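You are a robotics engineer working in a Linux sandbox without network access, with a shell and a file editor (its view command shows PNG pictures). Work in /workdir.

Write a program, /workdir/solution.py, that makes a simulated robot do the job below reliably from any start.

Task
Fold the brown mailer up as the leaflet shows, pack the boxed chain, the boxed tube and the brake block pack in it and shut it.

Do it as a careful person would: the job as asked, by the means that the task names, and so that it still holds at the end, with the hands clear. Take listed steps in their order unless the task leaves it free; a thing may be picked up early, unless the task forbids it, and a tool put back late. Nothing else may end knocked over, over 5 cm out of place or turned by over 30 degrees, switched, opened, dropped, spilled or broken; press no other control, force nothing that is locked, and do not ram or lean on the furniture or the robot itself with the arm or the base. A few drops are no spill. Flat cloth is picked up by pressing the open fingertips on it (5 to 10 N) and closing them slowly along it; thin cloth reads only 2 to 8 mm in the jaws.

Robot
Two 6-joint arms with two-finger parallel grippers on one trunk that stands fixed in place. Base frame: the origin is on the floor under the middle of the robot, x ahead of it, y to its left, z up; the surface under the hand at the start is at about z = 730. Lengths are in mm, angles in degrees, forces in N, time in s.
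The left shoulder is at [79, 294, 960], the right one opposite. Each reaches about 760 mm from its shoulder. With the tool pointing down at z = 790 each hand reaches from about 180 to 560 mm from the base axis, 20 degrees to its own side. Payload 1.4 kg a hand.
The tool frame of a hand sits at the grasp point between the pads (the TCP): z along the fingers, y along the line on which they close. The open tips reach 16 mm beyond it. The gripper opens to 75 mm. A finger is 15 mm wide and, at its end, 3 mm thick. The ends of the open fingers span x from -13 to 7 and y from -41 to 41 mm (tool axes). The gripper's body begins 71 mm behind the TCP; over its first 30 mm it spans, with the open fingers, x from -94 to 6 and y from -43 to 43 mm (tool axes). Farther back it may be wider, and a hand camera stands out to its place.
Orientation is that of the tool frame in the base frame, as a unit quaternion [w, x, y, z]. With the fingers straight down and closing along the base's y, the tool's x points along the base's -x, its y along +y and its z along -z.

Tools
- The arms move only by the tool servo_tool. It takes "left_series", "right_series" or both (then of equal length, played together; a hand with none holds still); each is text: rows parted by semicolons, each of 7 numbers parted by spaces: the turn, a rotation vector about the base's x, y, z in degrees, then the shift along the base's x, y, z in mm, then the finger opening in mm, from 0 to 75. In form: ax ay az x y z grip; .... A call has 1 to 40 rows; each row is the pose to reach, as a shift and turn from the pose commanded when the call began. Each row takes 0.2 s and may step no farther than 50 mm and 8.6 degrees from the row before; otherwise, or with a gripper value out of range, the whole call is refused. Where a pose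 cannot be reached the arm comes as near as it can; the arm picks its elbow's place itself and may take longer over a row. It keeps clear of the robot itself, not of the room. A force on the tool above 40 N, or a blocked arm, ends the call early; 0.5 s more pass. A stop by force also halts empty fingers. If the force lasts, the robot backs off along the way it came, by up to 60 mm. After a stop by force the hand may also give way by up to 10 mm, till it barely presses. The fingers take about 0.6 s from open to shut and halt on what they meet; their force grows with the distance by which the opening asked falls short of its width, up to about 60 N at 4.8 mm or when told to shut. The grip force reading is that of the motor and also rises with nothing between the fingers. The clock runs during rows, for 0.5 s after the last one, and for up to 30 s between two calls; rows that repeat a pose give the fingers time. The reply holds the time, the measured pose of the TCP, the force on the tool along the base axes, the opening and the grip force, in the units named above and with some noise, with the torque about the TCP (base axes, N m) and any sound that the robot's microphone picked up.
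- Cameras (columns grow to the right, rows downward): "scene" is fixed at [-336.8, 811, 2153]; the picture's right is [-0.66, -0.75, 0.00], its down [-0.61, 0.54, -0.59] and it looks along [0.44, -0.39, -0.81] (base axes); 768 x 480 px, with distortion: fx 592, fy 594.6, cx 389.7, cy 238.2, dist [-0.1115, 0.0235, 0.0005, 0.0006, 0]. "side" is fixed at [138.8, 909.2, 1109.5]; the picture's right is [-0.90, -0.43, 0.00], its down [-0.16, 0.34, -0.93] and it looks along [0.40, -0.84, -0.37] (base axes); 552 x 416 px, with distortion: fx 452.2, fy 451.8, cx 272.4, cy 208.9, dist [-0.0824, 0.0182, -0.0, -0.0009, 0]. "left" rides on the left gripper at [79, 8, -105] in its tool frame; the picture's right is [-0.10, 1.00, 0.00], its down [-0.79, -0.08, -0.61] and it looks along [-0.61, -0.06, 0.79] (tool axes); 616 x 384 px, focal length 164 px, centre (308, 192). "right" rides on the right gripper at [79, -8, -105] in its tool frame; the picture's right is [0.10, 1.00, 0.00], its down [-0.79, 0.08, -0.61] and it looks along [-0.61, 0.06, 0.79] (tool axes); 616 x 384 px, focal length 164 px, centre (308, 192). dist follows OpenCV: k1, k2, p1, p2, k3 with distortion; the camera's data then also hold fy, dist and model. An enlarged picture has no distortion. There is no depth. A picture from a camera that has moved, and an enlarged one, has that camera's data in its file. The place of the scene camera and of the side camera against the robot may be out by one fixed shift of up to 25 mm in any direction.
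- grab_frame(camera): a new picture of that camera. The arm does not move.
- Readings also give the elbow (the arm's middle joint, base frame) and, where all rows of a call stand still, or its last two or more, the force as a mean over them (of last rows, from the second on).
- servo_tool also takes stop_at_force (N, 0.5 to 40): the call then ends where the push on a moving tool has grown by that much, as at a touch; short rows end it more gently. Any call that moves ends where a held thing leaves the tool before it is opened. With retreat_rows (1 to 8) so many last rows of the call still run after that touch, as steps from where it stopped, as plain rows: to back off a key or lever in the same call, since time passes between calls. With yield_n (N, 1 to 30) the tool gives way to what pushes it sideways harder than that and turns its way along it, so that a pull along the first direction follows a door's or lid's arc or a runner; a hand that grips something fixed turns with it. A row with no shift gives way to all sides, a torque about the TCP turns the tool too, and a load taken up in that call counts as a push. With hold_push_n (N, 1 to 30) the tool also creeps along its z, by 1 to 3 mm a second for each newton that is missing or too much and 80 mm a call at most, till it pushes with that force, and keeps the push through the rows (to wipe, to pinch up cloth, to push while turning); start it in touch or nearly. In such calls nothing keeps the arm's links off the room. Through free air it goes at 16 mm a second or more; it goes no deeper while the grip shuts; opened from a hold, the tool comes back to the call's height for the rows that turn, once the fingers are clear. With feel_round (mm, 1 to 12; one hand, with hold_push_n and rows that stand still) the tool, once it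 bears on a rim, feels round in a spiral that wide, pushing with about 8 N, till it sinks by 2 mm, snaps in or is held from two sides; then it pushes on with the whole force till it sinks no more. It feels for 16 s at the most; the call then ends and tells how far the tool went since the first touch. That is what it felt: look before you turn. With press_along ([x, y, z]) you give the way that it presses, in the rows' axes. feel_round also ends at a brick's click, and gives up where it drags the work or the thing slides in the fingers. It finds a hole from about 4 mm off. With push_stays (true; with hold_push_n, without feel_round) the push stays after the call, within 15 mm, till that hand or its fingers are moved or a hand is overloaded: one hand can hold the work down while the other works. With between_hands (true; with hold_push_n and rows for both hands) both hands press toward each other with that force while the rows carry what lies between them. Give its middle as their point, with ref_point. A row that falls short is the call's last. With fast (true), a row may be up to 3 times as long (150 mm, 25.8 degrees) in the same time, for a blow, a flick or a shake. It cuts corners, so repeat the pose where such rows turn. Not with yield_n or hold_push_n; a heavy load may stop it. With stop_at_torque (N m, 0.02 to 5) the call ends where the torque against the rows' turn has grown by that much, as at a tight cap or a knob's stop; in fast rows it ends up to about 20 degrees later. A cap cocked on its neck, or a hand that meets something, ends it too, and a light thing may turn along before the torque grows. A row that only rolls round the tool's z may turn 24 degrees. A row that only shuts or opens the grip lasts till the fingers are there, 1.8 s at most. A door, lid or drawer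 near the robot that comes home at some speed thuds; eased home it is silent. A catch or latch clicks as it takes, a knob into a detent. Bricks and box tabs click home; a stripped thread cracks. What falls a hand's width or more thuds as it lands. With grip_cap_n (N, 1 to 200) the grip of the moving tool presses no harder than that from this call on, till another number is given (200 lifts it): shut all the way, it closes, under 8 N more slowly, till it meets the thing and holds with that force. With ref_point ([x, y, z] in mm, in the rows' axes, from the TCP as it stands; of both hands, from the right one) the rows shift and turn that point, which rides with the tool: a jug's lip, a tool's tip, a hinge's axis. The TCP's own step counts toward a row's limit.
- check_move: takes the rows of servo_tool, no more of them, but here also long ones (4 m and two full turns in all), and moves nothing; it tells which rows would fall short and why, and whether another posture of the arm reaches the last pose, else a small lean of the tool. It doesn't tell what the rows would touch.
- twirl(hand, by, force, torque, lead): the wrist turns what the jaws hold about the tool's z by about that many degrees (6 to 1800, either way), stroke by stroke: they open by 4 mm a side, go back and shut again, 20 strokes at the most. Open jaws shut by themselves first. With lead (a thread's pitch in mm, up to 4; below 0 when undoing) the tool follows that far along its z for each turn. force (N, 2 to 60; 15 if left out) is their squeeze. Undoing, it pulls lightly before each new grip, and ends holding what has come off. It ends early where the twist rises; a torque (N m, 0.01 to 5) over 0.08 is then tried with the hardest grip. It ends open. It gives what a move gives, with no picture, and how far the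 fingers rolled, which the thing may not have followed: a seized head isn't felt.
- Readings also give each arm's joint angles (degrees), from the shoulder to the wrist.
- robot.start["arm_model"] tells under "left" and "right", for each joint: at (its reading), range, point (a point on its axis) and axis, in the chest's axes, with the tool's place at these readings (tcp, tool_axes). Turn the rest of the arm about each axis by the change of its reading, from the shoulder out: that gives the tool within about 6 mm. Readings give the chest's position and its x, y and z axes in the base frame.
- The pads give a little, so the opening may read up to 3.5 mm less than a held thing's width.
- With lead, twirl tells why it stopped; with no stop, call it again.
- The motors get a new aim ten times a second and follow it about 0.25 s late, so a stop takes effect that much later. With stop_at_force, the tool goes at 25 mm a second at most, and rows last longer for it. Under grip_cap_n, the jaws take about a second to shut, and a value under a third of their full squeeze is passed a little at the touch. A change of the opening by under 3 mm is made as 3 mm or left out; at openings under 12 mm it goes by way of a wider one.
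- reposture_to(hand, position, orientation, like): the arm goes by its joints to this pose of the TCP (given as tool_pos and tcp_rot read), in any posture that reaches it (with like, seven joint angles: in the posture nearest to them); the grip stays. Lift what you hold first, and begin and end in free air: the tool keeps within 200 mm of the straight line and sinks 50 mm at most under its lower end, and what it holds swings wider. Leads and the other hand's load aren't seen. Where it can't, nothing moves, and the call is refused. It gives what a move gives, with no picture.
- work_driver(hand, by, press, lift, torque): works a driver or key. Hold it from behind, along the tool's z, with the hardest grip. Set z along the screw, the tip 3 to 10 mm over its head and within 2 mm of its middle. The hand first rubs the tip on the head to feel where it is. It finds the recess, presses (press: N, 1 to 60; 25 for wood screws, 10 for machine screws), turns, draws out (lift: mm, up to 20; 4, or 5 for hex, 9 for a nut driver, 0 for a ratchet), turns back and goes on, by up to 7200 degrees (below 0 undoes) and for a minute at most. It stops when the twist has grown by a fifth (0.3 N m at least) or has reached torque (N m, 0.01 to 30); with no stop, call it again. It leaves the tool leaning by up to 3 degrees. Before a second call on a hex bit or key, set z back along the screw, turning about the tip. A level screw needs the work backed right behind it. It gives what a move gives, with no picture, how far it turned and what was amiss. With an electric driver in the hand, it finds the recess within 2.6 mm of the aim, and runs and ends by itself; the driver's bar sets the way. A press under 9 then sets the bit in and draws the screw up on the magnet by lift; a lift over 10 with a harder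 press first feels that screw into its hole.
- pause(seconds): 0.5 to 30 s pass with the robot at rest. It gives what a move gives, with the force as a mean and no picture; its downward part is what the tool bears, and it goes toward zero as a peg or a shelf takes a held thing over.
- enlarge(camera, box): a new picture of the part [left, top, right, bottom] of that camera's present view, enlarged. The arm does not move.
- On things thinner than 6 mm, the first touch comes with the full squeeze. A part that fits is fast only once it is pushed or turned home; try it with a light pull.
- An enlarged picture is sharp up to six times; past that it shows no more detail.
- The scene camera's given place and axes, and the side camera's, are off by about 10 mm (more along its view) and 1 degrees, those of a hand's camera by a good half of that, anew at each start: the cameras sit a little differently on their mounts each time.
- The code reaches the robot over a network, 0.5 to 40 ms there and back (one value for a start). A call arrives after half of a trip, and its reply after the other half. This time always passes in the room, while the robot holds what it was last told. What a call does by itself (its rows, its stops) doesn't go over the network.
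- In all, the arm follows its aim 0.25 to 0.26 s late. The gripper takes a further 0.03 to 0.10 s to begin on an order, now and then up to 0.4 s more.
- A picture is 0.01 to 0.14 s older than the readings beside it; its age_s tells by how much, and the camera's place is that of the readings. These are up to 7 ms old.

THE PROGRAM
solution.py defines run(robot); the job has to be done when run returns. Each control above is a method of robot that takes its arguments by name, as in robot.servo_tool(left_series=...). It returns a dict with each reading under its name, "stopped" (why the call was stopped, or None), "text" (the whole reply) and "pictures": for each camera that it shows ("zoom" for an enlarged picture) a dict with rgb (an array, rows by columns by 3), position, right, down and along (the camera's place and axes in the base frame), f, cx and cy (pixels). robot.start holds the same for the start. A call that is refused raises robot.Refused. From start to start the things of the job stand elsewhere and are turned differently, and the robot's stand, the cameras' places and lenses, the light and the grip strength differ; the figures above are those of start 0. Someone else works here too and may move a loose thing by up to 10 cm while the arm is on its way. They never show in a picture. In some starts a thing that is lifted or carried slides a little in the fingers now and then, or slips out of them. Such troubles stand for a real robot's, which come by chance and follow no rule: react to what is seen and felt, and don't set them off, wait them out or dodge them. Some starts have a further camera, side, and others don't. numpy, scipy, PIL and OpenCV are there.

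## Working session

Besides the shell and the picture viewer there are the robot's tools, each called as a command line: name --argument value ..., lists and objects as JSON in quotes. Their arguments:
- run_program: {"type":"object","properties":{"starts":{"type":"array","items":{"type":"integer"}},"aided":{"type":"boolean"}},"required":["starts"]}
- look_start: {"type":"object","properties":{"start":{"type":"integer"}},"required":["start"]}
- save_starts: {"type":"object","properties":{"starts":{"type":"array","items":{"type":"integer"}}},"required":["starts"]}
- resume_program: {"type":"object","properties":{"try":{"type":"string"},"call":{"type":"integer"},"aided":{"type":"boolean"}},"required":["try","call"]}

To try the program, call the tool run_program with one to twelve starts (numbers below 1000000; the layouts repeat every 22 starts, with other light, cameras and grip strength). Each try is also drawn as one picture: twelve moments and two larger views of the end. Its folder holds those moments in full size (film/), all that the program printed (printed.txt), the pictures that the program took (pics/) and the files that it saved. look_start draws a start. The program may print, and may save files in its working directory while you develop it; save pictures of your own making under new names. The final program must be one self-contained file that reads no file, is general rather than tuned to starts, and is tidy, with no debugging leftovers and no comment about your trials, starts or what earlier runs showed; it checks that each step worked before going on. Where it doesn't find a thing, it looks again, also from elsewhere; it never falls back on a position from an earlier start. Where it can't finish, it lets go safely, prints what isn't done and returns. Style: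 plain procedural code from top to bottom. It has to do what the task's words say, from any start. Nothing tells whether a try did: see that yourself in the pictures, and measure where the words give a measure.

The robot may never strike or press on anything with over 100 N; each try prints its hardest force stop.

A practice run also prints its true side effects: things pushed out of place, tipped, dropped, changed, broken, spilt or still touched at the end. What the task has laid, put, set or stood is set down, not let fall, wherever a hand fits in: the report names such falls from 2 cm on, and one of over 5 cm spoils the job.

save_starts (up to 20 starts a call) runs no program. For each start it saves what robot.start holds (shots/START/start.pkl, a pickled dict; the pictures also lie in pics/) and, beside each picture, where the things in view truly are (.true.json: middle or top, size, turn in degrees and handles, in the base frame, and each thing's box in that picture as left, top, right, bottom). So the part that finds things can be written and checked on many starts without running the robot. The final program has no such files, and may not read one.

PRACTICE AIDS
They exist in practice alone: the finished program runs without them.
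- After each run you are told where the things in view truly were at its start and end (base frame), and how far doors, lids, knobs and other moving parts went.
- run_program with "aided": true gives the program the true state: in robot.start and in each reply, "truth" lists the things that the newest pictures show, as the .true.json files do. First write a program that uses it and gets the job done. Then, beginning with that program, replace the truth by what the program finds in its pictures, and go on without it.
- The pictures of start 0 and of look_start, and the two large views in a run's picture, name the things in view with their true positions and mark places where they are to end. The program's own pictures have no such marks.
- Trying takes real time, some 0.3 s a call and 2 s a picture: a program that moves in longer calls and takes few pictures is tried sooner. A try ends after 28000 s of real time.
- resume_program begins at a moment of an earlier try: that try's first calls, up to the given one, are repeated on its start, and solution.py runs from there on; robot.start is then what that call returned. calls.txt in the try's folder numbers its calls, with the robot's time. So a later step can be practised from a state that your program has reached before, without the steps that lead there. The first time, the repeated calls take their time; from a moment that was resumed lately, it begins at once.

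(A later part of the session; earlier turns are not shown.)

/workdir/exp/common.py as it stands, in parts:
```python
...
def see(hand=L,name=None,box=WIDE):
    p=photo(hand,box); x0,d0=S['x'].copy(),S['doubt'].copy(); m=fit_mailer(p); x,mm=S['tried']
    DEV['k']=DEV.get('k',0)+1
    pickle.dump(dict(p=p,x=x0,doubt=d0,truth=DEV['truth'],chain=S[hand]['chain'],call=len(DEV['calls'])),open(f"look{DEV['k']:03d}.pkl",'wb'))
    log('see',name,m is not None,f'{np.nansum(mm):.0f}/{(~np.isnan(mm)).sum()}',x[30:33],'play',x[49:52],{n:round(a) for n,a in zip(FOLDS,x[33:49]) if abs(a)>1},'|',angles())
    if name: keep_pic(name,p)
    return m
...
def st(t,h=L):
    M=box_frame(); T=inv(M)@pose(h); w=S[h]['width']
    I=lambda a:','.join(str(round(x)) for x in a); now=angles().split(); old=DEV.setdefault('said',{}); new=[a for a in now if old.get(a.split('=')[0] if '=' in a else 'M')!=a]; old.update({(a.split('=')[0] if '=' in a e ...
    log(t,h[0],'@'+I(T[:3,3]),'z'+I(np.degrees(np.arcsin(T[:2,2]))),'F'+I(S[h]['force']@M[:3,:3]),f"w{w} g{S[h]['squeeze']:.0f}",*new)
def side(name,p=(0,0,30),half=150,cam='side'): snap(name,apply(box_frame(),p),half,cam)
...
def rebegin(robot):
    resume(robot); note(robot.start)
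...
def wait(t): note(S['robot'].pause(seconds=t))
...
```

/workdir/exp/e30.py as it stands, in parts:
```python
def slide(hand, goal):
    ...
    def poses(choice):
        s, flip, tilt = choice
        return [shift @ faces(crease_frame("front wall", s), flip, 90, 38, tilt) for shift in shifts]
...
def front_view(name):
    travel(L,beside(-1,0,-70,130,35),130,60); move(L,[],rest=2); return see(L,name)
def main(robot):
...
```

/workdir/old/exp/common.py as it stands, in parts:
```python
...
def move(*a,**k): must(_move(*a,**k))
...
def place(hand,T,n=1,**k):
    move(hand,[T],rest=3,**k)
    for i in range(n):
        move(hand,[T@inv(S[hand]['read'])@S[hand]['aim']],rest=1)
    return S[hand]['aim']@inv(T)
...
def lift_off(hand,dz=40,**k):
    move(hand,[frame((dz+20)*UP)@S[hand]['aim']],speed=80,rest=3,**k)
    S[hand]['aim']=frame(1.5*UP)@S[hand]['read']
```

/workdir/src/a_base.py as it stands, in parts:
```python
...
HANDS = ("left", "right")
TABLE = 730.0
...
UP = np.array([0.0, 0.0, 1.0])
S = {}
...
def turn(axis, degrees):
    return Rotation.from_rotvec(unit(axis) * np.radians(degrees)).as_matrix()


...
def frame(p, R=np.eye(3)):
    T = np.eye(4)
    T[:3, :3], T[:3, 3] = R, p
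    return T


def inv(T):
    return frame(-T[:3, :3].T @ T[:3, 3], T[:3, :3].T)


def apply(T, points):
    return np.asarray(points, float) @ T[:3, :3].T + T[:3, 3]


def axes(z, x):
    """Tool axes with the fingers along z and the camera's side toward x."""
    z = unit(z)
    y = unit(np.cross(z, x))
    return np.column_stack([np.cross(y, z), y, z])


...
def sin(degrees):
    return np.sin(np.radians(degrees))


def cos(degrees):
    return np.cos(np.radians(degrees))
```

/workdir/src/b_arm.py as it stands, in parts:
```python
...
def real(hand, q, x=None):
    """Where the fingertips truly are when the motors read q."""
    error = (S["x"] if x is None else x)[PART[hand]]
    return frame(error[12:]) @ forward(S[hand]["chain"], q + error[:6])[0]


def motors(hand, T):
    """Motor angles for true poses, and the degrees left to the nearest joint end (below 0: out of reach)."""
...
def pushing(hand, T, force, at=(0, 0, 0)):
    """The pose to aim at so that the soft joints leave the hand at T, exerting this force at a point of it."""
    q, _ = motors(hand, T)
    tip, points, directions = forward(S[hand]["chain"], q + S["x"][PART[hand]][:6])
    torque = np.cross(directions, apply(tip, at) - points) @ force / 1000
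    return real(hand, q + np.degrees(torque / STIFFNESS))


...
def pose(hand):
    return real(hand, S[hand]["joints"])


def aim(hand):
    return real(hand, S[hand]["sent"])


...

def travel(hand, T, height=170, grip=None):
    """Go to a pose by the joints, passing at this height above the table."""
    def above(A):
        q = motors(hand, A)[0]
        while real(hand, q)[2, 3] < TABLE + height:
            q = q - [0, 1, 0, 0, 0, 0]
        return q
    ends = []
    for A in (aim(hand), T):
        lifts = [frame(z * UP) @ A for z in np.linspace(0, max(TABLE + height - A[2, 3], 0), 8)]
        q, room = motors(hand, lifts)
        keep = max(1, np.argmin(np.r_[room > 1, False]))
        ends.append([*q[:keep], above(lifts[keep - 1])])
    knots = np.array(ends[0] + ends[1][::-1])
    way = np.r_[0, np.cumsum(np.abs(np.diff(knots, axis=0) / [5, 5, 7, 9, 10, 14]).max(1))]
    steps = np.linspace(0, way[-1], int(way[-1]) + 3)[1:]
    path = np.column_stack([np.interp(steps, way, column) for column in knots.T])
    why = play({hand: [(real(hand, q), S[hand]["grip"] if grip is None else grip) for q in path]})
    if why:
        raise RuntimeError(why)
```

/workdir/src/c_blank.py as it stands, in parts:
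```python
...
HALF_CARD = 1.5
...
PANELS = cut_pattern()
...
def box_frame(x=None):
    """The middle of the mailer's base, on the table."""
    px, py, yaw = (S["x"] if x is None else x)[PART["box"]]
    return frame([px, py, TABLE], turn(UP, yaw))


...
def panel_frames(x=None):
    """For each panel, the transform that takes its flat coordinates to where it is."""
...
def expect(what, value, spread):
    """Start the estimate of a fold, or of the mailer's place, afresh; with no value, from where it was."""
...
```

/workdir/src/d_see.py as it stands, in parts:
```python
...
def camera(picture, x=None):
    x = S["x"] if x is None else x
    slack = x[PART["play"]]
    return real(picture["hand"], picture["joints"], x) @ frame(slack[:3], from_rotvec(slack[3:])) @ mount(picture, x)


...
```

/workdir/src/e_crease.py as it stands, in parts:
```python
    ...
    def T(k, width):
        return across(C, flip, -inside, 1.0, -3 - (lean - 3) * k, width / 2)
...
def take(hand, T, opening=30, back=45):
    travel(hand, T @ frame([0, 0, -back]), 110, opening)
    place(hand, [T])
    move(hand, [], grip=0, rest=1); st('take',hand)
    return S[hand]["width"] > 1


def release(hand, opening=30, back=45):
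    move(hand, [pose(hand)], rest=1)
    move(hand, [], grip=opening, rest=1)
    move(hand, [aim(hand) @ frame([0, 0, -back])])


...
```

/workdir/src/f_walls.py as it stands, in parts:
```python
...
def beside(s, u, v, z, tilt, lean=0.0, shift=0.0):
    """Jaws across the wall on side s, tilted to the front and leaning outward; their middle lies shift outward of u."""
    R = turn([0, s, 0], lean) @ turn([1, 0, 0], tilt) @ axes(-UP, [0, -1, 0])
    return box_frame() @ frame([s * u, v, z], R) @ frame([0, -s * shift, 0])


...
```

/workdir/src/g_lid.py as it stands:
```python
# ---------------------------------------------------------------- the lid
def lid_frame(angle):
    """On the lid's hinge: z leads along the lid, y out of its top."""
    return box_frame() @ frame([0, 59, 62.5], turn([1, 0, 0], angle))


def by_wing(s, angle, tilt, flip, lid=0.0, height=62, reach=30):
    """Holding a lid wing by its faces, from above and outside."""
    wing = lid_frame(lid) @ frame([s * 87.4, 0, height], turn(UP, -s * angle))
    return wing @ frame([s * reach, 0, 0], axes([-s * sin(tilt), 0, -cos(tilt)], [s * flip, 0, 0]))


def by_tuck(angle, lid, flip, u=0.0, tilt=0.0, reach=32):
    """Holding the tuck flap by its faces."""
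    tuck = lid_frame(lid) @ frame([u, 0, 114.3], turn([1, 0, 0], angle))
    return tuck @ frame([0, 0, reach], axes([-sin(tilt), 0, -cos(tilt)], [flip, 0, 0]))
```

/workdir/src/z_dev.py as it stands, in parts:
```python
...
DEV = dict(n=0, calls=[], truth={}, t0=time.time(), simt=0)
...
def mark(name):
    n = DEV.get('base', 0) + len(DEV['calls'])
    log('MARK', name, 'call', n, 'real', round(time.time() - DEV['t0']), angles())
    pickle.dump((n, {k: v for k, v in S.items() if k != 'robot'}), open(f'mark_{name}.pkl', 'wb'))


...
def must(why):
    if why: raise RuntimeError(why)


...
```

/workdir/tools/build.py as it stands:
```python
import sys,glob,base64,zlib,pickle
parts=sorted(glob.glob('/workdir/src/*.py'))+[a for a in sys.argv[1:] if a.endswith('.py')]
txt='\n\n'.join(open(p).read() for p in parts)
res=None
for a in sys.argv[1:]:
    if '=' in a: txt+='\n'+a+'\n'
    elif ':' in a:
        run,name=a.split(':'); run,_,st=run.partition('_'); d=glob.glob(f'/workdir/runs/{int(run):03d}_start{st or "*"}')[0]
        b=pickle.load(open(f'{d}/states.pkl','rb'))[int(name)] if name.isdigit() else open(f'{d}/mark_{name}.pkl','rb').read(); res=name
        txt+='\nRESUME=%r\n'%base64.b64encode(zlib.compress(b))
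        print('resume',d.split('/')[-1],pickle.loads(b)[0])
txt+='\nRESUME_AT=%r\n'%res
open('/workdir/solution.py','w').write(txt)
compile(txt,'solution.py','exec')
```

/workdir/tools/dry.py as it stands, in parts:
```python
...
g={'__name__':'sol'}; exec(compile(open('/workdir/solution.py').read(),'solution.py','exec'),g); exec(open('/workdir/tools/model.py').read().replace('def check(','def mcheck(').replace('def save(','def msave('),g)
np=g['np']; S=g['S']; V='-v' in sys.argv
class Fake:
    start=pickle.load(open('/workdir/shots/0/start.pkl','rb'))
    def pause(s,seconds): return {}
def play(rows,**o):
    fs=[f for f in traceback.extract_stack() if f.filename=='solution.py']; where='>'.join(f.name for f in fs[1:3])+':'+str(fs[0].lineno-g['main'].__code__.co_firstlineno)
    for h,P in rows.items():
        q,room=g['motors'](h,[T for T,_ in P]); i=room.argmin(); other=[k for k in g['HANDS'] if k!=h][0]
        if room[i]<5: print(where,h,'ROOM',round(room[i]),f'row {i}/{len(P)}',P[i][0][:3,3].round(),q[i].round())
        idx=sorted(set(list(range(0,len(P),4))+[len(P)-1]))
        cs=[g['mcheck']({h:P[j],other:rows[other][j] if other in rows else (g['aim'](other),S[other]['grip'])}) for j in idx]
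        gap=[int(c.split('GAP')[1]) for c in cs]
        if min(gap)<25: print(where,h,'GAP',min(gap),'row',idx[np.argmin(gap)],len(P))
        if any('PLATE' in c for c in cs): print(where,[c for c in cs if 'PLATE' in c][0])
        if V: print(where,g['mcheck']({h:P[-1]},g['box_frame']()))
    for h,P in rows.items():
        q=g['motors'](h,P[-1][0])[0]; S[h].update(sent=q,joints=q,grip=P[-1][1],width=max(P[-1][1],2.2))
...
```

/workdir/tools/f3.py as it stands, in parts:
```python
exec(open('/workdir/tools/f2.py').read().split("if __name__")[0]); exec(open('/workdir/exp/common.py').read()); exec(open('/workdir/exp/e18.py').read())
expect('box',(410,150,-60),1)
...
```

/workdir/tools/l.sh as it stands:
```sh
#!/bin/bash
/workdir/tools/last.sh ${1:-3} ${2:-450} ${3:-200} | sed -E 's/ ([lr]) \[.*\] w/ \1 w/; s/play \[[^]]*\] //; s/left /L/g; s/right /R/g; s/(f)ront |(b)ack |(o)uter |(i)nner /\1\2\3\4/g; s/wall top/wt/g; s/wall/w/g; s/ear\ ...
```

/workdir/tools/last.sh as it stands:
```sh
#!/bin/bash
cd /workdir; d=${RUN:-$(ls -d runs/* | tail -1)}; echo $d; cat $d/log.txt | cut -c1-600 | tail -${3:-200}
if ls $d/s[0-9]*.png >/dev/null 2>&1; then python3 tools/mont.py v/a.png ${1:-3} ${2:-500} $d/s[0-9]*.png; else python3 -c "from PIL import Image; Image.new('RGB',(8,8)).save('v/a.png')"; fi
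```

View /workdir/v/a.png

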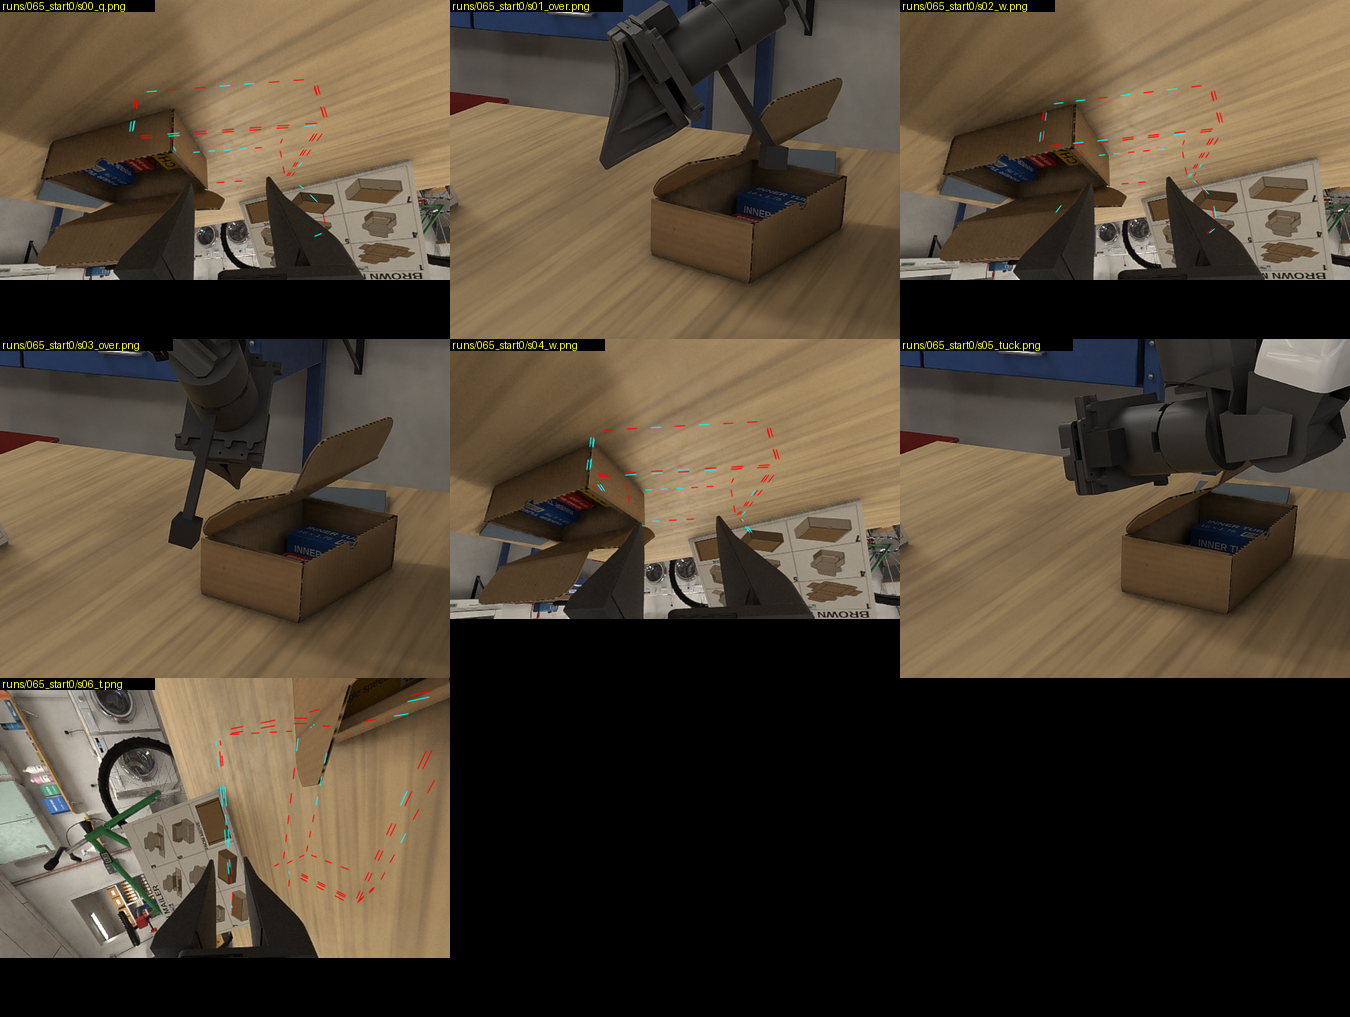

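```bash
cd /workdir && python3 - <<'EOF'
p='src/b_arm.py'; s=open(p).read()
i=s.index('def travel(')
s=s[:i]+'''def lift_off(hand, T, height):
    """Joint angles from a pose up to a height above the table: straight up as far as that goes, then by the shoulder."""
    q, room = motors(hand, [frame(z * UP) @ T for z in np.linspace(0, max(TABLE + height - T[2, 3], 0), 8)])
    knots = list(q[:max(1, np.argmin(np.r_[room > 1, False]))])
    while real(hand, knots[-1])[2, 3] < TABLE + height - 1 and len(knots) < 40:
        knots.append(knots[-1] - [0, 2, 0, 0, 0, 0])
    return knots


def travel(hand, T, height=100, grip=None):
    """Go to a pose by the joints, crossing at this height above the table or as much higher as the mailer needs."""
    grip = S[hand]["grip"] if grip is None else grip
    for height in np.arange(height, 300, 20):
        up, down = lift_off(hand, aim(hand), height), lift_off(hand, T, height)
        if clearance([real(hand, q) for q in np.linspace(up[-1], down[-1], 24)], grip) > 12:
            break
    knots = np.array(up + down[::-1])
    way = np.r_[0, np.cumsum(np.abs(np.diff(knots, axis=0) / [5, 5, 7, 9, 10, 14]).max(1))]
    steps = np.linspace(0, way[-1], int(way[-1]) + 3)[1:]
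    path = np.column_stack([np.interp(steps, way, column) for column in knots.T])
    why = play({hand: [(real(hand, q), grip) for q in path]})
    if why:
        raise RuntimeError(why)
'''
open(p,'w').write(s)
p='src/c_blank.py'; s=open(p).read()
s+='''

def hand_points(width):
    """Points on the fingers, the gripper's body and its camera."""
    points = [(x, y, -z) for x in (63, 95) for y in (-22, 22) for z in (105, 137)]
    for z, back, thick in ((0, -7, 3), (12, -17, 5), (25, -28, 8), (45, -47, 15), (68, -92, 25), (87, -94, 25)):
        half = max(width / 2 + thick, 43 * (z > 60))
        points += [(x, y, -z) for x in np.linspace(6, back, 2 - back // 25) for y in (-half, half)]
    return np.array(points + [(x, y, -117) for x in (6, -44, -94) for y in (-43, 43)])


def clearance(poses, width):
    """How near the hand comes to the mailer in these poses."""
    points, least = np.vstack([apply(T, hand_points(width)) for T in poses]), 99.0
    for name, F in panel_frames().items():
        local, outline = apply(inv(F), points), PANELS[name][3]
        beyond = np.maximum(np.maximum(outline.min(0) - local[:, :2], local[:, :2] - outline.max(0)), 0)
        least = min(least, np.sqrt((beyond ** 2).sum(1) + local[:, 2] ** 2).min())
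    return least
'''
open(p,'w').write(s)
p='tools/dry.py'; s=open(p).read()
s=s.replace("        if V: print(","        if 'travel' in [f.name for f in fs] and (c:=g['clearance']([T for T,_ in P],P[-1][1]))<5: print(where,h,'CLEAR',round(c))\n        if V: print(")
open(p,'w').write(s)
p='exp/e30.py'; s=open(p).read()
s=s.replace("return see(L,name)","assert see(L,name) is not None")
open(p,'w').write(s)
EOF
python3 tools/build.py exp/common.py exp/e30.py 64:packed && python3 tools/dry.py
```

```text
resume 064_start0 431
travel:5 left ROOM 1 row 14/16 [537. 275. 912.] [ -12.   53.   50.   87.   36. -106.]
travel:5 left ROOM 1 row 14/16 [432.  -1. 912.] [ 56.  54.  49.  87. 150. 107.]
dry ok
```

resume_program --try "064_start0" --call 431 --aided true

```text
start 0: the program ran to its end; ended at 991 s after 54 calls; force stops 0; side effects: none; picture: runs/066_start0/film.png
truly, at the start (base frame, mm): brown mailer middle [407.0, 270.0, 731.0], turned -61.0 degrees; boxed chain middle [454.0, -181.0, 749.0], turned -156.0 degrees; brown mailer inside top [410.0, 272.0, 733.0], turned -61.0 degrees; boxed tube middle [486.0, -257.0, 755.0], turned -159.0 degrees; brake block pack middle [424.0, -111.0, 748.0], turned -157.0 degrees; brown mailer front wall middle [329.0, 226.0, 731.0], turned to 0.0 degrees (shut 90.0, open 0.0); brown mailer right front ear middle [389.0, 121.0, 731.0], turned to -0.0 degrees (shut 90.0, open 0.0); bicycle spares board middle [455.0, -183.0, 734.0], turned -157.0 degrees; brown mailer right outer wall middle [470.0, 157.0, 731.0], turned to -0.0 degrees (shut 90.0, open 0.0); brown mailer left front ear middle [271.0, 333.0, 731.0], turned to -0.0 degrees (shut 90.0, open 0.0); brown mailer right wall top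 middle [486.0, 127.0, 731.0], turned to 0.0 degrees (shut 90.0, open 0.0); brown mailer back wall middle [485.0, 313.0, 731.0], turned to -0.0 degrees (shut 90.0, open 0.0); brown mailer right inner wall middle [502.0, 98.0, 731.0], turned to 0.0 degrees (shut 90.0, open 0.0); brown mailer left outer wall middle [344.0, 382.0, 731.0], turned to -0.0 degrees (shut 90.0, open 0.0); brown mailer right back ear middle [543.0, 207.0, 731.0], turned to 0.0 degrees (shut 90.0, open 0.0); brown mailer left wall top middle [328.0, 412.0, 731.0], turned to 0.0 degrees (shut 90.0, open 0.0)
truly, at the end (base frame, mm): brown mailer middle [488.0, 127.0, 731.0], turned -90.0 degrees; boxed chain middle [477.0, 184.0, 743.0], turned -175.0 degrees; brown mailer inside top [492.0, 127.0, 733.0], turned -90.0 degrees; boxed tube middle [488.0, 64.0, 749.0], turned -176.0 degrees; brake block pack middle [481.0, 124.0, 742.0], turned -176.0 degrees; brown mailer tuck flap middle [546.0, 128.0, 934.0], turned to 0.5 degrees (shut 90.0, open 0.0); brown mailer lid middle [547.0, 128.0, 850.0], turned to 0.3 degrees (shut 90.0, open 0.0); brown mailer left lid wing middle [525.0, 221.0, 851.0], turned to 72.6 degrees (shut 90.0, open 0.0); brown mailer left wall top middle [487.0, 222.0, 793.0], turned to 80.7 degrees (shut 90.0, open 0.0); brown mailer right lid wing middle [547.0, 18.0, 851.0], turned to 0.5 degrees (shut 90.0, open 0.0); brown mailer front wall middle [429.0, 127.0, 762.0], turned to 90.5 degrees (shut 90.0, open 0.0); brown mailer right wall top middle [488.0, 32.0, 793.0], turned to 83.3 degrees (shut 90.0, open 0.0); brown mailer left inner wall middle [487.0, 219.0, 764.0], turned to 98.5 degrees (shut 90.0, open 0.0); brown mailer back wall middle [547.0, 128.0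, 762.0], turned to 90.0 degrees (shut 90.0, open 0.0); brown mailer left outer wall middle [487.0, 226.0, 762.0], turned to 89.6 degrees (shut 90.0, open 0.0); brown mailer right inner wall middle [488.0, 36.0, 763.0], turned to 96.0 degrees (shut 90.0, open 0.0)
truly, parts that move: brown mailer front wall turns from 90 (shut) to 0 (open) degrees: 0 at the start, 0 to 90.7 on the way, 90.5 at the end; brown mailer right front ear turns from 90 (shut) to 0 (open) degrees: -0 at the start, -0 to 89.5 on the way, 89.5 at the end; brown mailer right outer wall turns from 90 (shut) to 0 (open) degrees: -0 at the start, -0 to 89.6 on the way, 89.6 at the end; brown mailer left front ear turns from 90 (shut) to 0 (open) degrees: -0 at the start, -0 to 89.5 on the way, 89.5 at the end; brown mailer right wall top turns from 90 (shut) to 0 (open) degrees: 0 at the start, 0 to 83.3 on the way, 83.3 at the end; brown mailer back wall turns from 90 (shut) to 0 (open) degrees: -0 at the start, -0 to 90 on the way, 90 at the end; brown mailer right inner wall turns from 90 (shut) to 0 (open) degrees: 0 at the start, 0 to 97.4 on the way, 96 at the end; brown mailer left outer wall turns from 90 (shut) to 0 (open) degrees: -0 at the start, -0 to 89.6 on the way, 89.6 at the end
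```

```bash
cd /workdir && tools/l.sh 3 450 | sed -E 's/\{fw.*Lfe/{/; s/Lbe.*Liw//; s/Rfe.*Riw//'
```

```text
runs/066_start0
[431 877s] room 39 (25, 1, 0)
[435 885s] take l @24,-59,39 z0,0 F-1,-1,3 w2.3 g60 M417,155,731,-61,t0 BW=89 FW=89 LIW=99 LOW=90 LWT=80 RFE=90 RIW=97 ROW=90 RWT=83
[437 890s] slid l @-11,-27,39 z0,-1 F5,1,-2 w2.5 g60 M452,153,731,-111,t0 BW=90 FW=91 LWT=81 RIW=96
[443 896s] see q True 38/50 [ 451.5  152.1 -110.4] {:89, :98, Llid wing:4, :97, Rlid wing:6} | M452,153,731,-111,t0 BW=90 FW=91 LIW=99 LOW=90 LWT=81 RFE=90 RIW=96 
[443 896s] MARK Q call 443 real 46 M452,153,731,-111,t0 BW=90 FW=91 LIW=99 LOW=90 LWT=81 RFE=90 RIW=96 ROW=90 RWT=83
[447 904s] took l @-118,45,132 z51,21 F-4,3,1 w2.1 g60 M454,152,731,-111,t0 FW=90 LLW=25
[448 910s] over l @-58,45,131 z-47,25 F-2,-8,3 w2.1 g60 M486,127,731,-89,t0 BW=89 LLW=128
[451 923s] held l @-58,45,131 z-47,25 F-2,-7,3 w2.1 g60 LIW=98
[455 929s] rel l @-88,-1,155 z-4,60 F0,5,-2 w20.0 g0 M488,127,731,-90,t0 BW=90 LLW=73
[458 931s] see w True 23/54 [ 463.1  140.3 -116. ] {:89, :98, Llid wing:88, :97, Rlid wing:6} | M488,127,731,-90,t0 BW=90 FW=90 LFE=90 LIW=98 LLW=73 
[462 939s] took l @118,46,129 z-50,21 F-2,-2,-1 w0.0 g45
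[463 945s] over l @55,44,130 z47,25 F2,-3,0 w0.0 g44
[465 958s] held l @55,44,130 z47,25 F1,-3,1 w0.0 g44 RBE=90
[469 964s] rel l @85,-7,149 z3,58 F0,5,-3 w20.0 g0
[472 966s] see w True 31/61 [ 468.8  136.7 -120.5] {:89, :98, Llid wing:81, :97, Rlid wing:94} | M488,127,731,-90,t0 BW=90 FW=90 LFE=90 LIW=98 LLW=73 LOW=90 LWT=81 RFE=90 
[472 966s] MARK wings call 472 real 132 M488,127,731,-90,t0 BW=90 FW=90 LFE=90 LIW=98 LLW=73 LOW=90 LWT=81 RFE=90 RWT=83
[476 973s] take l @0,53,207 z0,12 F-1,7,3 w0.0 g46
[477 976s] tuck l @-3,58,181 z0,77 F0,0,1 w0.0 g46
[485 991s] see t True 30/68 [ 473.1  128.5 -118.8] {:89, :98, Llid wing:82, :97, Rlid wing:95} | M488,127,731,-90,t0 BW=90 FW=90 LIW=98 LLW=73 LOW=90
[485 991s] MARK tuck call 485 real 148 M488,127,731,-90,t0 BW=90 FW=90 LIW=98 LLW=73 LOW=90 LWT=81 RIW=96 RWT=83
[485 991s] real time 148.16860342025757
```

View /workdir/v/a.png

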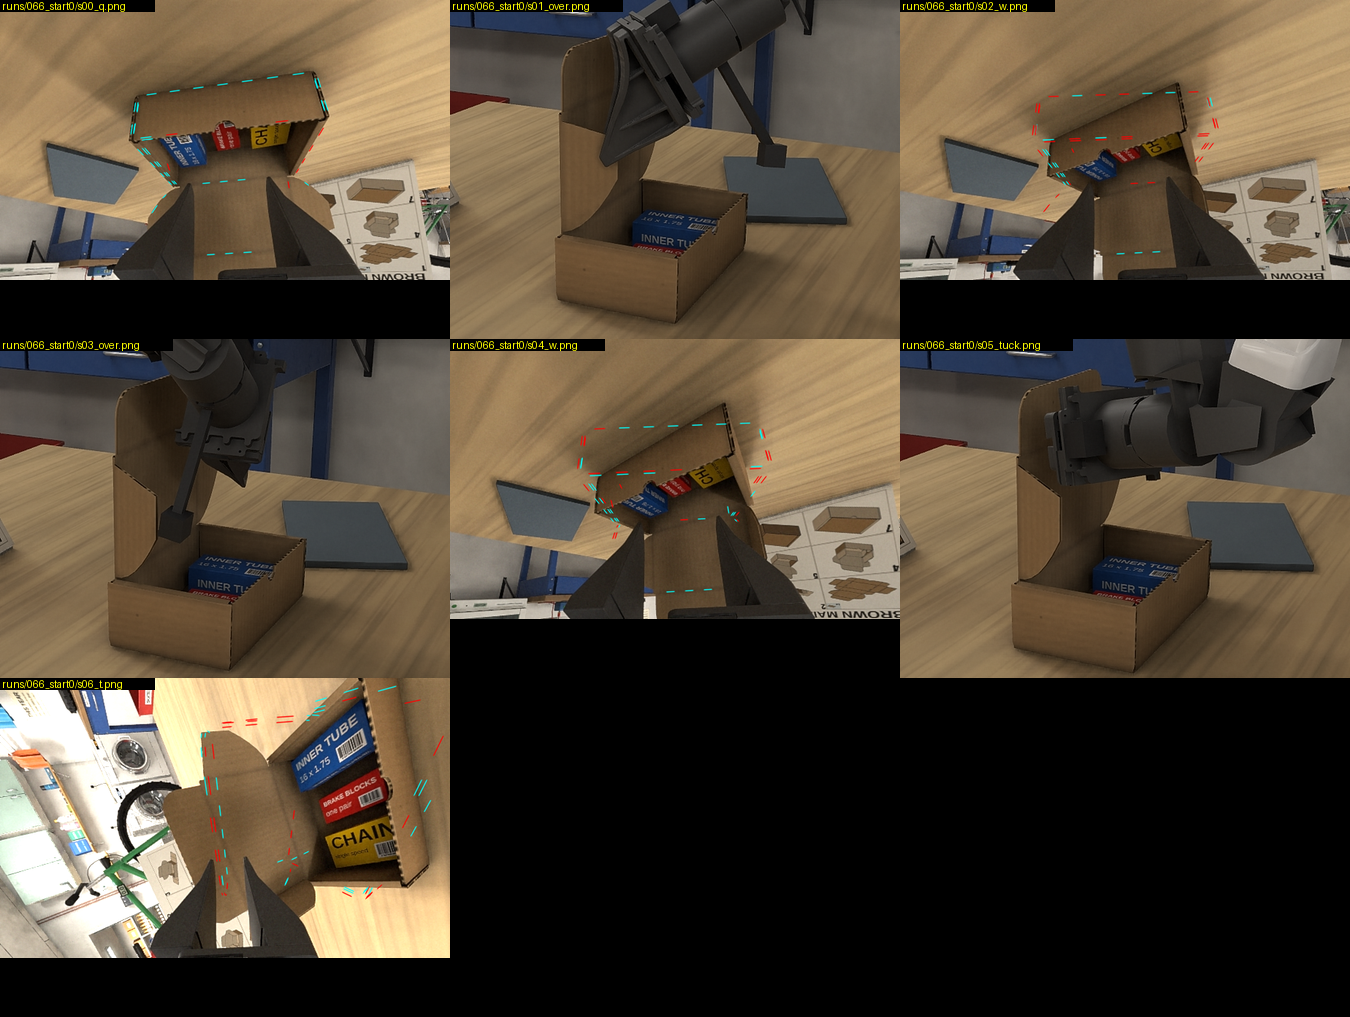

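```bash
cd /workdir && cat > exp/e31.py <<'EOF'
def true_look():
    m=DEV['truth']['brown mailer']; expect('box',[m['centre'][0],m['centre'][1],m['yaw']],[3,3,1.5])
def front_view(name):
    true_look(); travel(L,beside(-1,0,-70,130,35),130,60); move(L,[],rest=2); true_look(); assert see(L,name) is not None
def main(robot):
    rebegin(robot)
    for s,f in ((-1,0),(1,8)):
        G=lambda a: by_wing(s,a,60,1,0,70,36)
        P=lambda a: pushing(L,G(a),-f*np.clip((a-50)/50,0,1)*UP)
        travel(L,G(28)@frame([0,0,-34]),170,56); place(L,[G(28)]); move(L,[],grip=0,rest=1); st('took')
        a0=28
        for a1 in (70,100,120,130,140,150):
            move(L,[P(a) for a in np.linspace(a0,a1,6)],speed=50,rest=2); st(f'to{a1}'); a0=a1
        side('over',(0,0,120),150,'scene'); wait(12); st('held')
        move(L,[G(a) for a in np.linspace(150,93,6)],rest=1); release(L,20,40); st('rel')
        expect(HANDS[s>0]+' lid wing',82,8); expect('lid',0,6); expect('tuck flap',0,6); front_view('w')
    mark('wings')
    assert take(L,by_tuck(12,0,1),30,30)
    move(L,[by_tuck(a,l,1) for a,l in np.linspace((12,0),(92,-15),12)],speed=50,rest=2); st('tuck'); side('tuck',(0,0,120),150); wait(8)
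    move(L,[by_tuck(a,l,1) for a,l in np.linspace((92,-15),(56,0),5)],rest=1); release(L,24,40)
    expect('tuck flap',52,8); expect('lid',0,6); true_look(); move(L,[],rest=1); see(L,'t'); mark('tuck')
EOF
python3 tools/build.py exp/common.py exp/e31.py 66:Q && python3 tools/dry.py
```

```text
resume 066_start0 443Traceback (most recent call last):
  File "/workdir/tools/dry.py", line 25, in <module>
    g['main'](Fake()); print('dry ok')
    ~~~~~~~~~^^^^^^^^
  File "solution.py", line 994, in main
    expect(HANDS[s>0]+' lid wing',82,8); expect('lid',0,6); expect('tuck flap',0,6); front_view('w')
                                                                                     ~~~~~~~~~~^^^^^
  File "solution.py", line 982, in front_view
    true_look(); travel(L,beside(-1,0,-70,130,35),130,60); move(L,[],rest=2); true_look(); assert see(L,name) is not None
    ~~~~~~~~~^^
  File "solution.py", line 980, in true_look
    m=DEV['truth']['brown mailer']; expect('box',[m['centre'][0],m['centre'][1],m['yaw']],[3,3,1.5])
      ~~~~~~~~~~~~^^^^^^^^^^^^^^^^
KeyError: 'brown mailer'
```

resume_program --try "066_start0" --call 443 --aided true

```text
start 0: the program ran to its end; ended at 941 s after 20 calls; force stops 0; side effects: none; picture: runs/067_start0/film.png
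truly, at the start (base frame, mm): brown mailer middle [407.0, 270.0, 731.0], turned -61.0 degrees; boxed chain middle [454.0, -181.0, 749.0], turned -156.0 degrees; brown mailer inside top [410.0, 272.0, 733.0], turned -61.0 degrees; boxed tube middle [486.0, -257.0, 755.0], turned -159.0 degrees; brake block pack middle [424.0, -111.0, 748.0], turned -157.0 degrees; brown mailer front wall middle [329.0, 226.0, 731.0], turned to 0.0 degrees (shut 90.0, open 0.0); brown mailer right front ear middle [389.0, 121.0, 731.0], turned to -0.0 degrees (shut 90.0, open 0.0); bicycle spares board middle [455.0, -183.0, 734.0], turned -157.0 degrees; brown mailer right outer wall middle [470.0, 157.0, 731.0], turned to -0.0 degrees (shut 90.0, open 0.0); brown mailer left front ear middle [271.0, 333.0, 731.0], turned to -0.0 degrees (shut 90.0, open 0.0); brown mailer right wall top middle [486.0, 127.0, 731.0], turned to 0.0 degrees (shut 90.0, open 0.0); brown mailer back wall middle [485.0, 313.0, 731.0], turned to -0.0 degrees (shut 90.0, open 0.0); brown mailer right inner wall middle [502.0, 98.0, 731.0], turned to 0.0 degrees (shut 90.0, open 0.0); brown mailer left outer wall middle [344.0, 382.0, 731.0], turned to -0.0 degrees (shut 90.0, open 0.0); brown mailer right back ear middle [543.0, 207.0, 731.0], turned to 0.0 degrees (shut 90.0, open 0.0); brown mailer left wall top middle [328.0, 412.0, 731.0], turned to 0.0 degrees (shut 90.0, open 0.0)
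truly, at the end (base frame, mm): brown mailer middle [460.0, 149.0, 731.0], turned -106.0 degrees; boxed chain middle [466.0, 207.0, 743.0], turned 169.0 degrees; brown mailer inside top [464.0, 147.0, 733.0], turned -106.0 degrees; boxed tube middle [445.0, 87.0, 749.0], turned 168.0 degrees; brake block pack middle [453.0, 147.0, 742.0], turned 168.0 degrees; brown mailer front wall middle [403.0, 164.0, 762.0], turned to 90.5 degrees (shut 90.0, open 0.0); brown mailer lid middle [518.0, 132.0, 850.0], turned to -1.1 degrees (shut 90.0, open 0.0); brown mailer left wall top middle [485.0, 240.0, 793.0], turned to 80.7 degrees (shut 90.0, open 0.0); brown mailer left lid wing middle [520.0, 224.0, 851.0], turned to 86.0 degrees (shut 90.0, open 0.0); brown mailer right wall top middle [434.0, 57.0, 793.0], turned to 83.3 degrees (shut 90.0, open 0.0); brown mailer tuck flap middle [520.0, 132.0, 934.0], turned to 0.5 degrees (shut 90.0, open 0.0); brown mailer right front ear middle [403.0, 66.0, 760.0], turned to 89.5 degrees (shut 90.0, open 0.0); brown mailer left inner wall middle [484.0, 237.0, 764.0], turned to 98.5 degrees (shut 90.0, open 0.0); brown mailer right inner wall middle [435.0, 60.0, 763.0], turned to 96.0 degrees (shut 90.0, open 0.0); brown mailer left outer wall middle [486.0, 243.0, 762.0], turned to 89.6 degrees (shut 90.0, open 0.0); brown mailer right outer wall middle [433.0, 54.0, 762.0], turned to 89.6 degrees (shut 90.0, open 0.0)
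truly, parts that move: brown mailer front wall turns from 90 (shut) to 0 (open) degrees: 0 at the start, 0 to 90.7 on the way, 90.5 at the end; brown mailer right front ear turns from 90 (shut) to 0 (open) degrees: -0 at the start, -0 to 89.5 on the way, 89.5 at the end; brown mailer right outer wall turns from 90 (shut) to 0 (open) degrees: -0 at the start, -0 to 89.6 on the way, 89.6 at the end; brown mailer left front ear turns from 90 (shut) to 0 (open) degrees: -0 at the start, -0 to 89.5 on the way, 89.5 at the end; brown mailer right wall top turns from 90 (shut) to 0 (open) degrees: 0 at the start, 0 to 83.3 on the way, 83.3 at the end; brown mailer back wall turns from 90 (shut) to 0 (open) degrees: -0 at the start, -0 to 90.1 on the way, 89.9 at the end; brown mailer right inner wall turns from 90 (shut) to 0 (open) degrees: 0 at the start, 0 to 97.4 on the way, 96 at the end; brown mailer left outer wall turns from 90 (shut) to 0 (open) degrees: -0 at the start, -0 to 89.6 on the way, 89.6 at the end
```

```bash
cd /workdir && tools/l.sh 3 450 | sed -E 's/\{fw.*Lfe/{/; s/Lbe.*Liw//; s/Rfe.*Riw//'
```

```text
runs/067_start0
[447 903s] took l @-118,40,133 z50,24 F5,-6,-2 w2.1 g60 M453,151,732,-109,t0 BW=90 FW=90 LIW=98 LLW=26 LOW=90 LWT=81 RIW=96 RWT=83
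[448 907s] to70 l @-99,25,132 z18,55 F-4,5,-2 w2.1 g60 M458,148,731,-106,t0 BW=89 LLW=66
[449 910s] to100 l @-81,24,133 z-8,59 F-2,3,-2 w2.1 g60 M459,148,731,-106,t0 BW=88 LLW=95
[450 913s] to120 l @-69,27,132 z-25,48 F-2,1,2 w2.1 g60 M458,149,731,-106,t0 BW=89 LLW=115
[451 915s] to130 l @-63,31,132 z-34,41 F-2,-7,2 w2.1 g60 M458,148,731,-106,t0 LLW=125
[452 917s] to140 l @-60,37,132 z-41,34 F-1,0,2 w2.1 g60 M459,148,731,-106,t0 LLW=135
[453 920s] to150 l @-56,41,132 z-48,26 F-1,-2,1 w2.1 g60 M460,149,731,-105,t0 BW=90 LLW=144
[456 932s] held l @-56,41,132 z-48,26 F-2,-1,2 w2.1 g60 LFE=90
[460 938s] rel l @-89,-9,156 z-4,60 F0,4,-2 w20.2 g0 M460,149,731,-106,t0 LLW=86
[463 941s] see w True 40/53 [ 459.3  147.9 -104.8] {:89, :98, Llid wing:78, :97, Rlid wing:6} | M460,149,731,-106,t0 FW=90 LIW=98 LLW=86 LOW=90 LWT=8
[463 941s]   File "solution.py", line 988, in main
    travel(L,G(28)@frame([0,0,-34]),170,56); place(L,[G(28)]); move(L,[],grip=0,rest=1); st(took)
  File "solution.py", line 270, in travel
    raise RuntimeError(why)
RuntimeError:the Lhand does not reach [450.   0. 879.] [ 55.  71.  24. 102. 151. 111.]
[463 941s] real time 135.4777307510376
```

View /workdir/v/a.png

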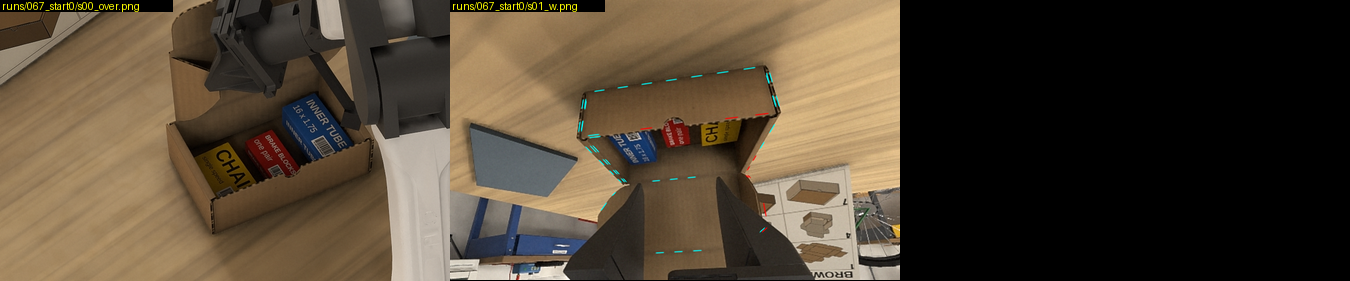

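```bash
cd /workdir && python3 - <<'EOF'
s=open('exp/e31.py').read()
s=s.replace("for s,f in ((-1,0),(1,8)):","slide(L,(418,150,-113)); front_view('q')\n    for s,f in ((1,5),):")
s=s.replace("for a1 in (70,100,120,130,140,150):","for a1 in (70,110,150):")
e=open('exp/e30.py').read()
s=e[:e.index('def front_view')]+s
s=s.replace("def true_look():\n","def true_look():\n    if 'brown mailer' not in DEV['truth']: return\n")
open('exp/e32.py','w').write(s)
EOF
python3 tools/build.py exp/common.py exp/e32.py 67:463 && python3 tools/dry.py
```

```text
resume 067_start0 463
travel:6 left ROOM 2 row 14/16 [387.   5. 920.] [ 61.  46.  63.  86. 152. 108.]
dry ok
```

resume_program --try "067_start0" --call 463 --aided true

```text
start 0: the program ran to its end; ended at 1005 s after 33 calls; force stops 0; side effects: spares mailer flap is still touched; picture: runs/068_start0/film.png
truly, at the start (base frame, mm): brown mailer middle [407.0, 270.0, 731.0], turned -61.0 degrees; boxed chain middle [454.0, -181.0, 749.0], turned -156.0 degrees; brown mailer inside top [410.0, 272.0, 733.0], turned -61.0 degrees; boxed tube middle [486.0, -257.0, 755.0], turned -159.0 degrees; brake block pack middle [424.0, -111.0, 748.0], turned -157.0 degrees; brown mailer front wall middle [329.0, 226.0, 731.0], turned to 0.0 degrees (shut 90.0, open 0.0); brown mailer right front ear middle [389.0, 121.0, 731.0], turned to -0.0 degrees (shut 90.0, open 0.0); bicycle spares board middle [455.0, -183.0, 734.0], turned -157.0 degrees; brown mailer right outer wall middle [470.0, 157.0, 731.0], turned to -0.0 degrees (shut 90.0, open 0.0); brown mailer left front ear middle [271.0, 333.0, 731.0], turned to -0.0 degrees (shut 90.0, open 0.0); brown mailer right wall top middle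 [486.0, 127.0, 731.0], turned to 0.0 degrees (shut 90.0, open 0.0); brown mailer back wall middle [485.0, 313.0, 731.0], turned to -0.0 degrees (shut 90.0, open 0.0); brown mailer right inner wall middle [502.0, 98.0, 731.0], turned to 0.0 degrees (shut 90.0, open 0.0); brown mailer left outer wall middle [344.0, 382.0, 731.0], turned to -0.0 degrees (shut 90.0, open 0.0); brown mailer right back ear middle [543.0, 207.0, 731.0], turned to 0.0 degrees (shut 90.0, open 0.0); brown mailer left wall top middle [328.0, 412.0, 731.0], turned to 0.0 degrees (shut 90.0, open 0.0)
truly, at the end (base frame, mm): brown mailer middle [441.0, 152.0, 731.0], turned -124.0 degrees; boxed chain middle [465.0, 206.0, 743.0], turned 151.0 degrees; brown mailer inside top [445.0, 149.0, 733.0], turned -124.0 degrees; boxed tube middle [411.0, 97.0, 749.0], turned 151.0 degrees; brake block pack middle [435.0, 153.0, 742.0], turned 151.0 degrees; brown mailer tuck flap middle [506.0, 109.0, 933.0], turned to -3.1 degrees (shut 90.0, open 0.0); brown mailer lid middle [496.0, 115.0, 850.0], turned to -7.0 degrees (shut 90.0, open 0.0); brown mailer right lid wing middle [427.0, 52.0, 853.0], turned to 82.0 degrees (shut 90.0, open 0.0); brown mailer left lid wing middle [527.0, 201.0, 853.0], turned to 85.8 degrees (shut 90.0, open 0.0); brown mailer back wall middle [490.0, 119.0, 762.0], turned to 90.1 degrees (shut 90.0, open 0.0); brown mailer right wall top middle [388.0, 73.0, 793.0], turned to 83.4 degrees (shut 90.0, open 0.0); brown mailer left wall top middle [494.0, 231.0, 793.0], turned to 80.8 degrees (shut 90.0, open 0.0); brown mailer right inner wall middle [391.0, 76.0, 763.0], turned to 95.9 degrees (shut 90.0, open 0.0); brown mailer left inner wall middle [492.0, 228.0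, 764.0], turned to 98.5 degrees (shut 90.0, open 0.0); brown mailer right outer wall middle [387.0, 70.0, 762.0], turned to 89.6 degrees (shut 90.0, open 0.0); brown mailer left outer wall middle [496.0, 234.0, 762.0], turned to 89.6 degrees (shut 90.0, open 0.0)
truly, parts that move: brown mailer front wall turns from 90 (shut) to 0 (open) degrees: 0 at the start, 0 to 90.6 on the way, 89.7 at the end; brown mailer right front ear turns from 90 (shut) to 0 (open) degrees: -0 at the start, -0 to -0 on the way, -0 at the end; brown mailer right outer wall turns from 90 (shut) to 0 (open) degrees: -0 at the start, -0 to 89.6 on the way, 89.6 at the end; brown mailer left front ear turns from 90 (shut) to 0 (open) degrees: -0 at the start, -0 to 89.5 on the way, 89.5 at the end; brown mailer right wall top turns from 90 (shut) to 0 (open) degrees: 0 at the start, 0 to 83.4 on the way, 83.4 at the end; brown mailer back wall turns from 90 (shut) to 0 (open) degrees: -0 at the start, -0 to 90.5 on the way, 90.1 at the end; brown mailer right inner wall turns from 90 (shut) to 0 (open) degrees: 0 at the start, 0 to 96 on the way, 95.9 at the end; brown mailer left outer wall turns from 90 (shut) to 0 (open) degrees: -0 at the start, -0 to 89.6 on the way, 89.6 at the end
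```

```bash
cd /workdir && tools/l.sh 3 450 | sed -E 's/\{fw.*Lfe/{/; s/Lbe.*Liw//; s/Rfe.*Riw//'
```

```text
runs/068_start0
[463 941s] room 41 (-25, -1, 20)
[467 946s] take l @-25,-59,38 z20,0 F1,-1,3 w2.3 g60 M461,148,731,-105,t0 BW=90 FW=90 LIW=98 LLW=86 LOW=90 LWT=81 RIW=96 ROW=90 RWT=83
[469 950s] slid l @-25,-97,39 z20,-3 F-2,5,-4 w2.3 g60 M421,152,732,-113,t0
[475 956s] see q True 42/53 [ 419.5  150.8 -113.4] {:89, :98, Llid wing:76, :97, Rlid wing:5} | M420,152,731,-114,t0 BW=90 FW=90 LIW=98 LLW=86 LOW=90
[479 964s] took l @120,43,135 z-50,24 F2,2,3 w2.1 g59 M423,151,731,-114,t0 RLW=27
[480 968s] to70 l @101,28,134 z-17,55 F2,3,0 w2.1 g60 M441,152,731,-123,t0 RLW=60
[481 972s] to110 l @75,25,133 z17,55 F1,1,5 w2.1 g60 M440,152,731,-124,t0 LID=-2 RLW=99
[482 977s] to150 l @56,40,133 z49,26 F3,-4,3 w2.1 g60 M440,153,732,-125,t0 LID=-3 RLW=138
[485 990s] held l @56,40,133 z49,26 F2,-4,4 w2.1 g60 M440,153,731,-125,t0
[489 995s] rel l @86,-5,160 z4,61 F2,4,-1 w20.0 g0 M441,152,731,-124,t0 BW=89 RLW=82
[492 998s] see w True 43/55 [ 440.3  149.4 -124.1] {:89, :98, Llid wing:76, :97, Rlid wing:79} | M441,152,731,-124,t0 FW=90 LIW=98 LLW=86 LOW=90 LWT=81 RIW=96 RLW=
[492 998s] MARK wings call 492 real 196 M441,152,731,-124,t0 FW=90 LIW=98 LLW=86 LOW=90 LWT=81 RIW=96 RLW=82 ROW=90 RWT=83
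[496 1005s] take l @1,76,224 z1,18 F0,-1,19 w0.0 g46 BW=90 LID=-7 TF=-3
[496 1005s]   File "solution.py", line 1009, in main
    assert take(L,by_tuck(12,0,1),30,30)
AssertionError
[496 1005s] real time 203.49765157699585
```

View /workdir/v/a.png

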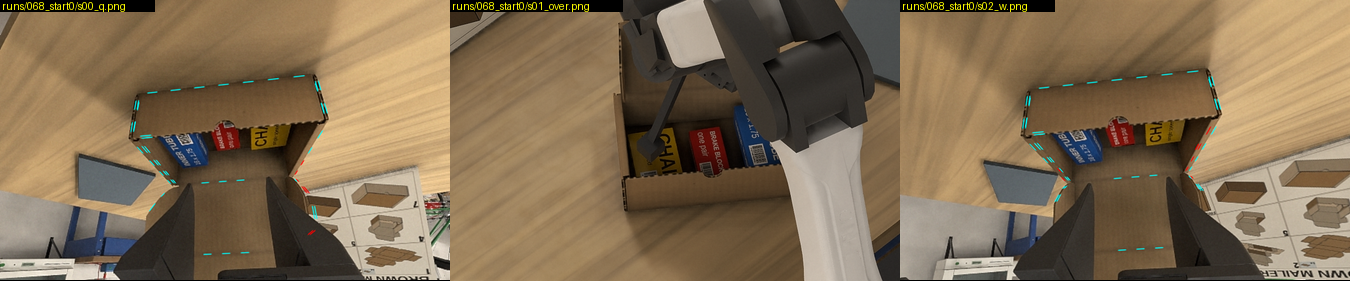

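```bash
cd /workdir && cat >> src/g_lid.py <<'EOF'


def astride(lid, tuck, reach, lean, flip, u, spare=0.0):
    """One fingertip on the tuck flap's face, at this reach from its crease, and the other on the lid."""
    flap = lid_frame(lid) @ frame([u, 0, 114.3], turn([1, 0, 0], tuck))
    front = apply(flap, [0, HALF_CARD, reach])
    R = box_frame()[:3, :3] @ turn([1, 0, 0], lean) @ axes(-UP, [flip, 0, 0])
    width = min((reach * sin(tuck) + HALF_CARD * (1 - cos(tuck))) / cos(lid - lean) + spare, 75)
    return frame(front, R) @ frame([0, -flip * width / 2, 0]), width


def on_lid(lid, back, lean, width, flip, u):
    """The rear fingertip on the lid, this far behind its front edge."""
    R = box_frame()[:3, :3] @ turn([1, 0, 0], lean) @ axes(-UP, [flip, 0, 0])
    return frame(apply(lid_frame(lid), [u, HALF_CARD, 114.3 - back]), R) @ frame([0, flip * width / 2, 0]), width
EOF
python3 - <<'EOF'
s=open('/workdir/exp/e32.py').read()
open('/workdir/exp/common.py','a').write(s[:s.index('def main')])
EOF
cat > exp/e33.py <<'EOF'
def seq(f,K,n=5,snapit=()):
    for i,(a,b) in enumerate(zip(K,K[1:])):
        rows=[f(*k) for k in np.linspace(a,b,n+1)[1:]]
        must(play({L:rows+rows[-1:]})); st(f'{b}')
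        if i in snapit: side('c',(0,-20,90),95)
def main(robot):
    rebegin(robot)
    T=by_tuck(12,0,1); travel(L,T@frame([0,-10,-34]),110,50); place(L,[T@frame([0,-8,0])]); move(L,[T],grip=20,rest=1); move(L,[],grip=0,rest=1); st('took')
    move(L,[by_tuck(a,l,1) for a,l in np.linspace((12,0),(88,-15),12)],speed=50,rest=2); st('tuck'); wait(8)
    move(L,[by_tuck(a,l,1) for a,l in np.linspace((88,-15),(54,0),5)],rest=1); release(L,24,40); st('rel')
    expect('tuck flap',52,8); expect('lid',0,6); true_look(); move(L,[],rest=1); see(L,'t'); mark('tuck')
    A=lambda lid,tuck,reach,lean,spare=0: astride(lid,tuck,reach,lean,1,25,spare)
    T,w=A(0,50,36,12,20); travel(L,frame(25*UP)@T,200,w); place(L,[T]); st('on')
    seq(A,[(0,50,36,12,20),(10,80,36,10,12),(25,110,36,8,2),(45,120,36,15,0),(60,114,36,25,0),(66,108,36,25,0)],snapit=(1,3,4)); mark('entry')
    seq(lambda *k:on_lid(*k,1,25),[(66,38,25,46),(71,38,20,50),(76,38,15,52),(84,38,15,52),(92,38,15,52)],snapit=(0,3))
    move(L,[pushing(L,aim(L),-8*UP)],rest=2); st('pressed'); wait(10); st('held'); mark('pressed')
    move(L,[frame(60*UP)@pose(L)],speed=50,rest=3); st('off'); side('off',(0,-20,70),110); wait(20); st('later')
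EOF
python3 tools/build.py exp/common.py exp/e33.py 68:wings && python3 tools/dry.py
```

```text
resume 068_start0 492
dry ok
```

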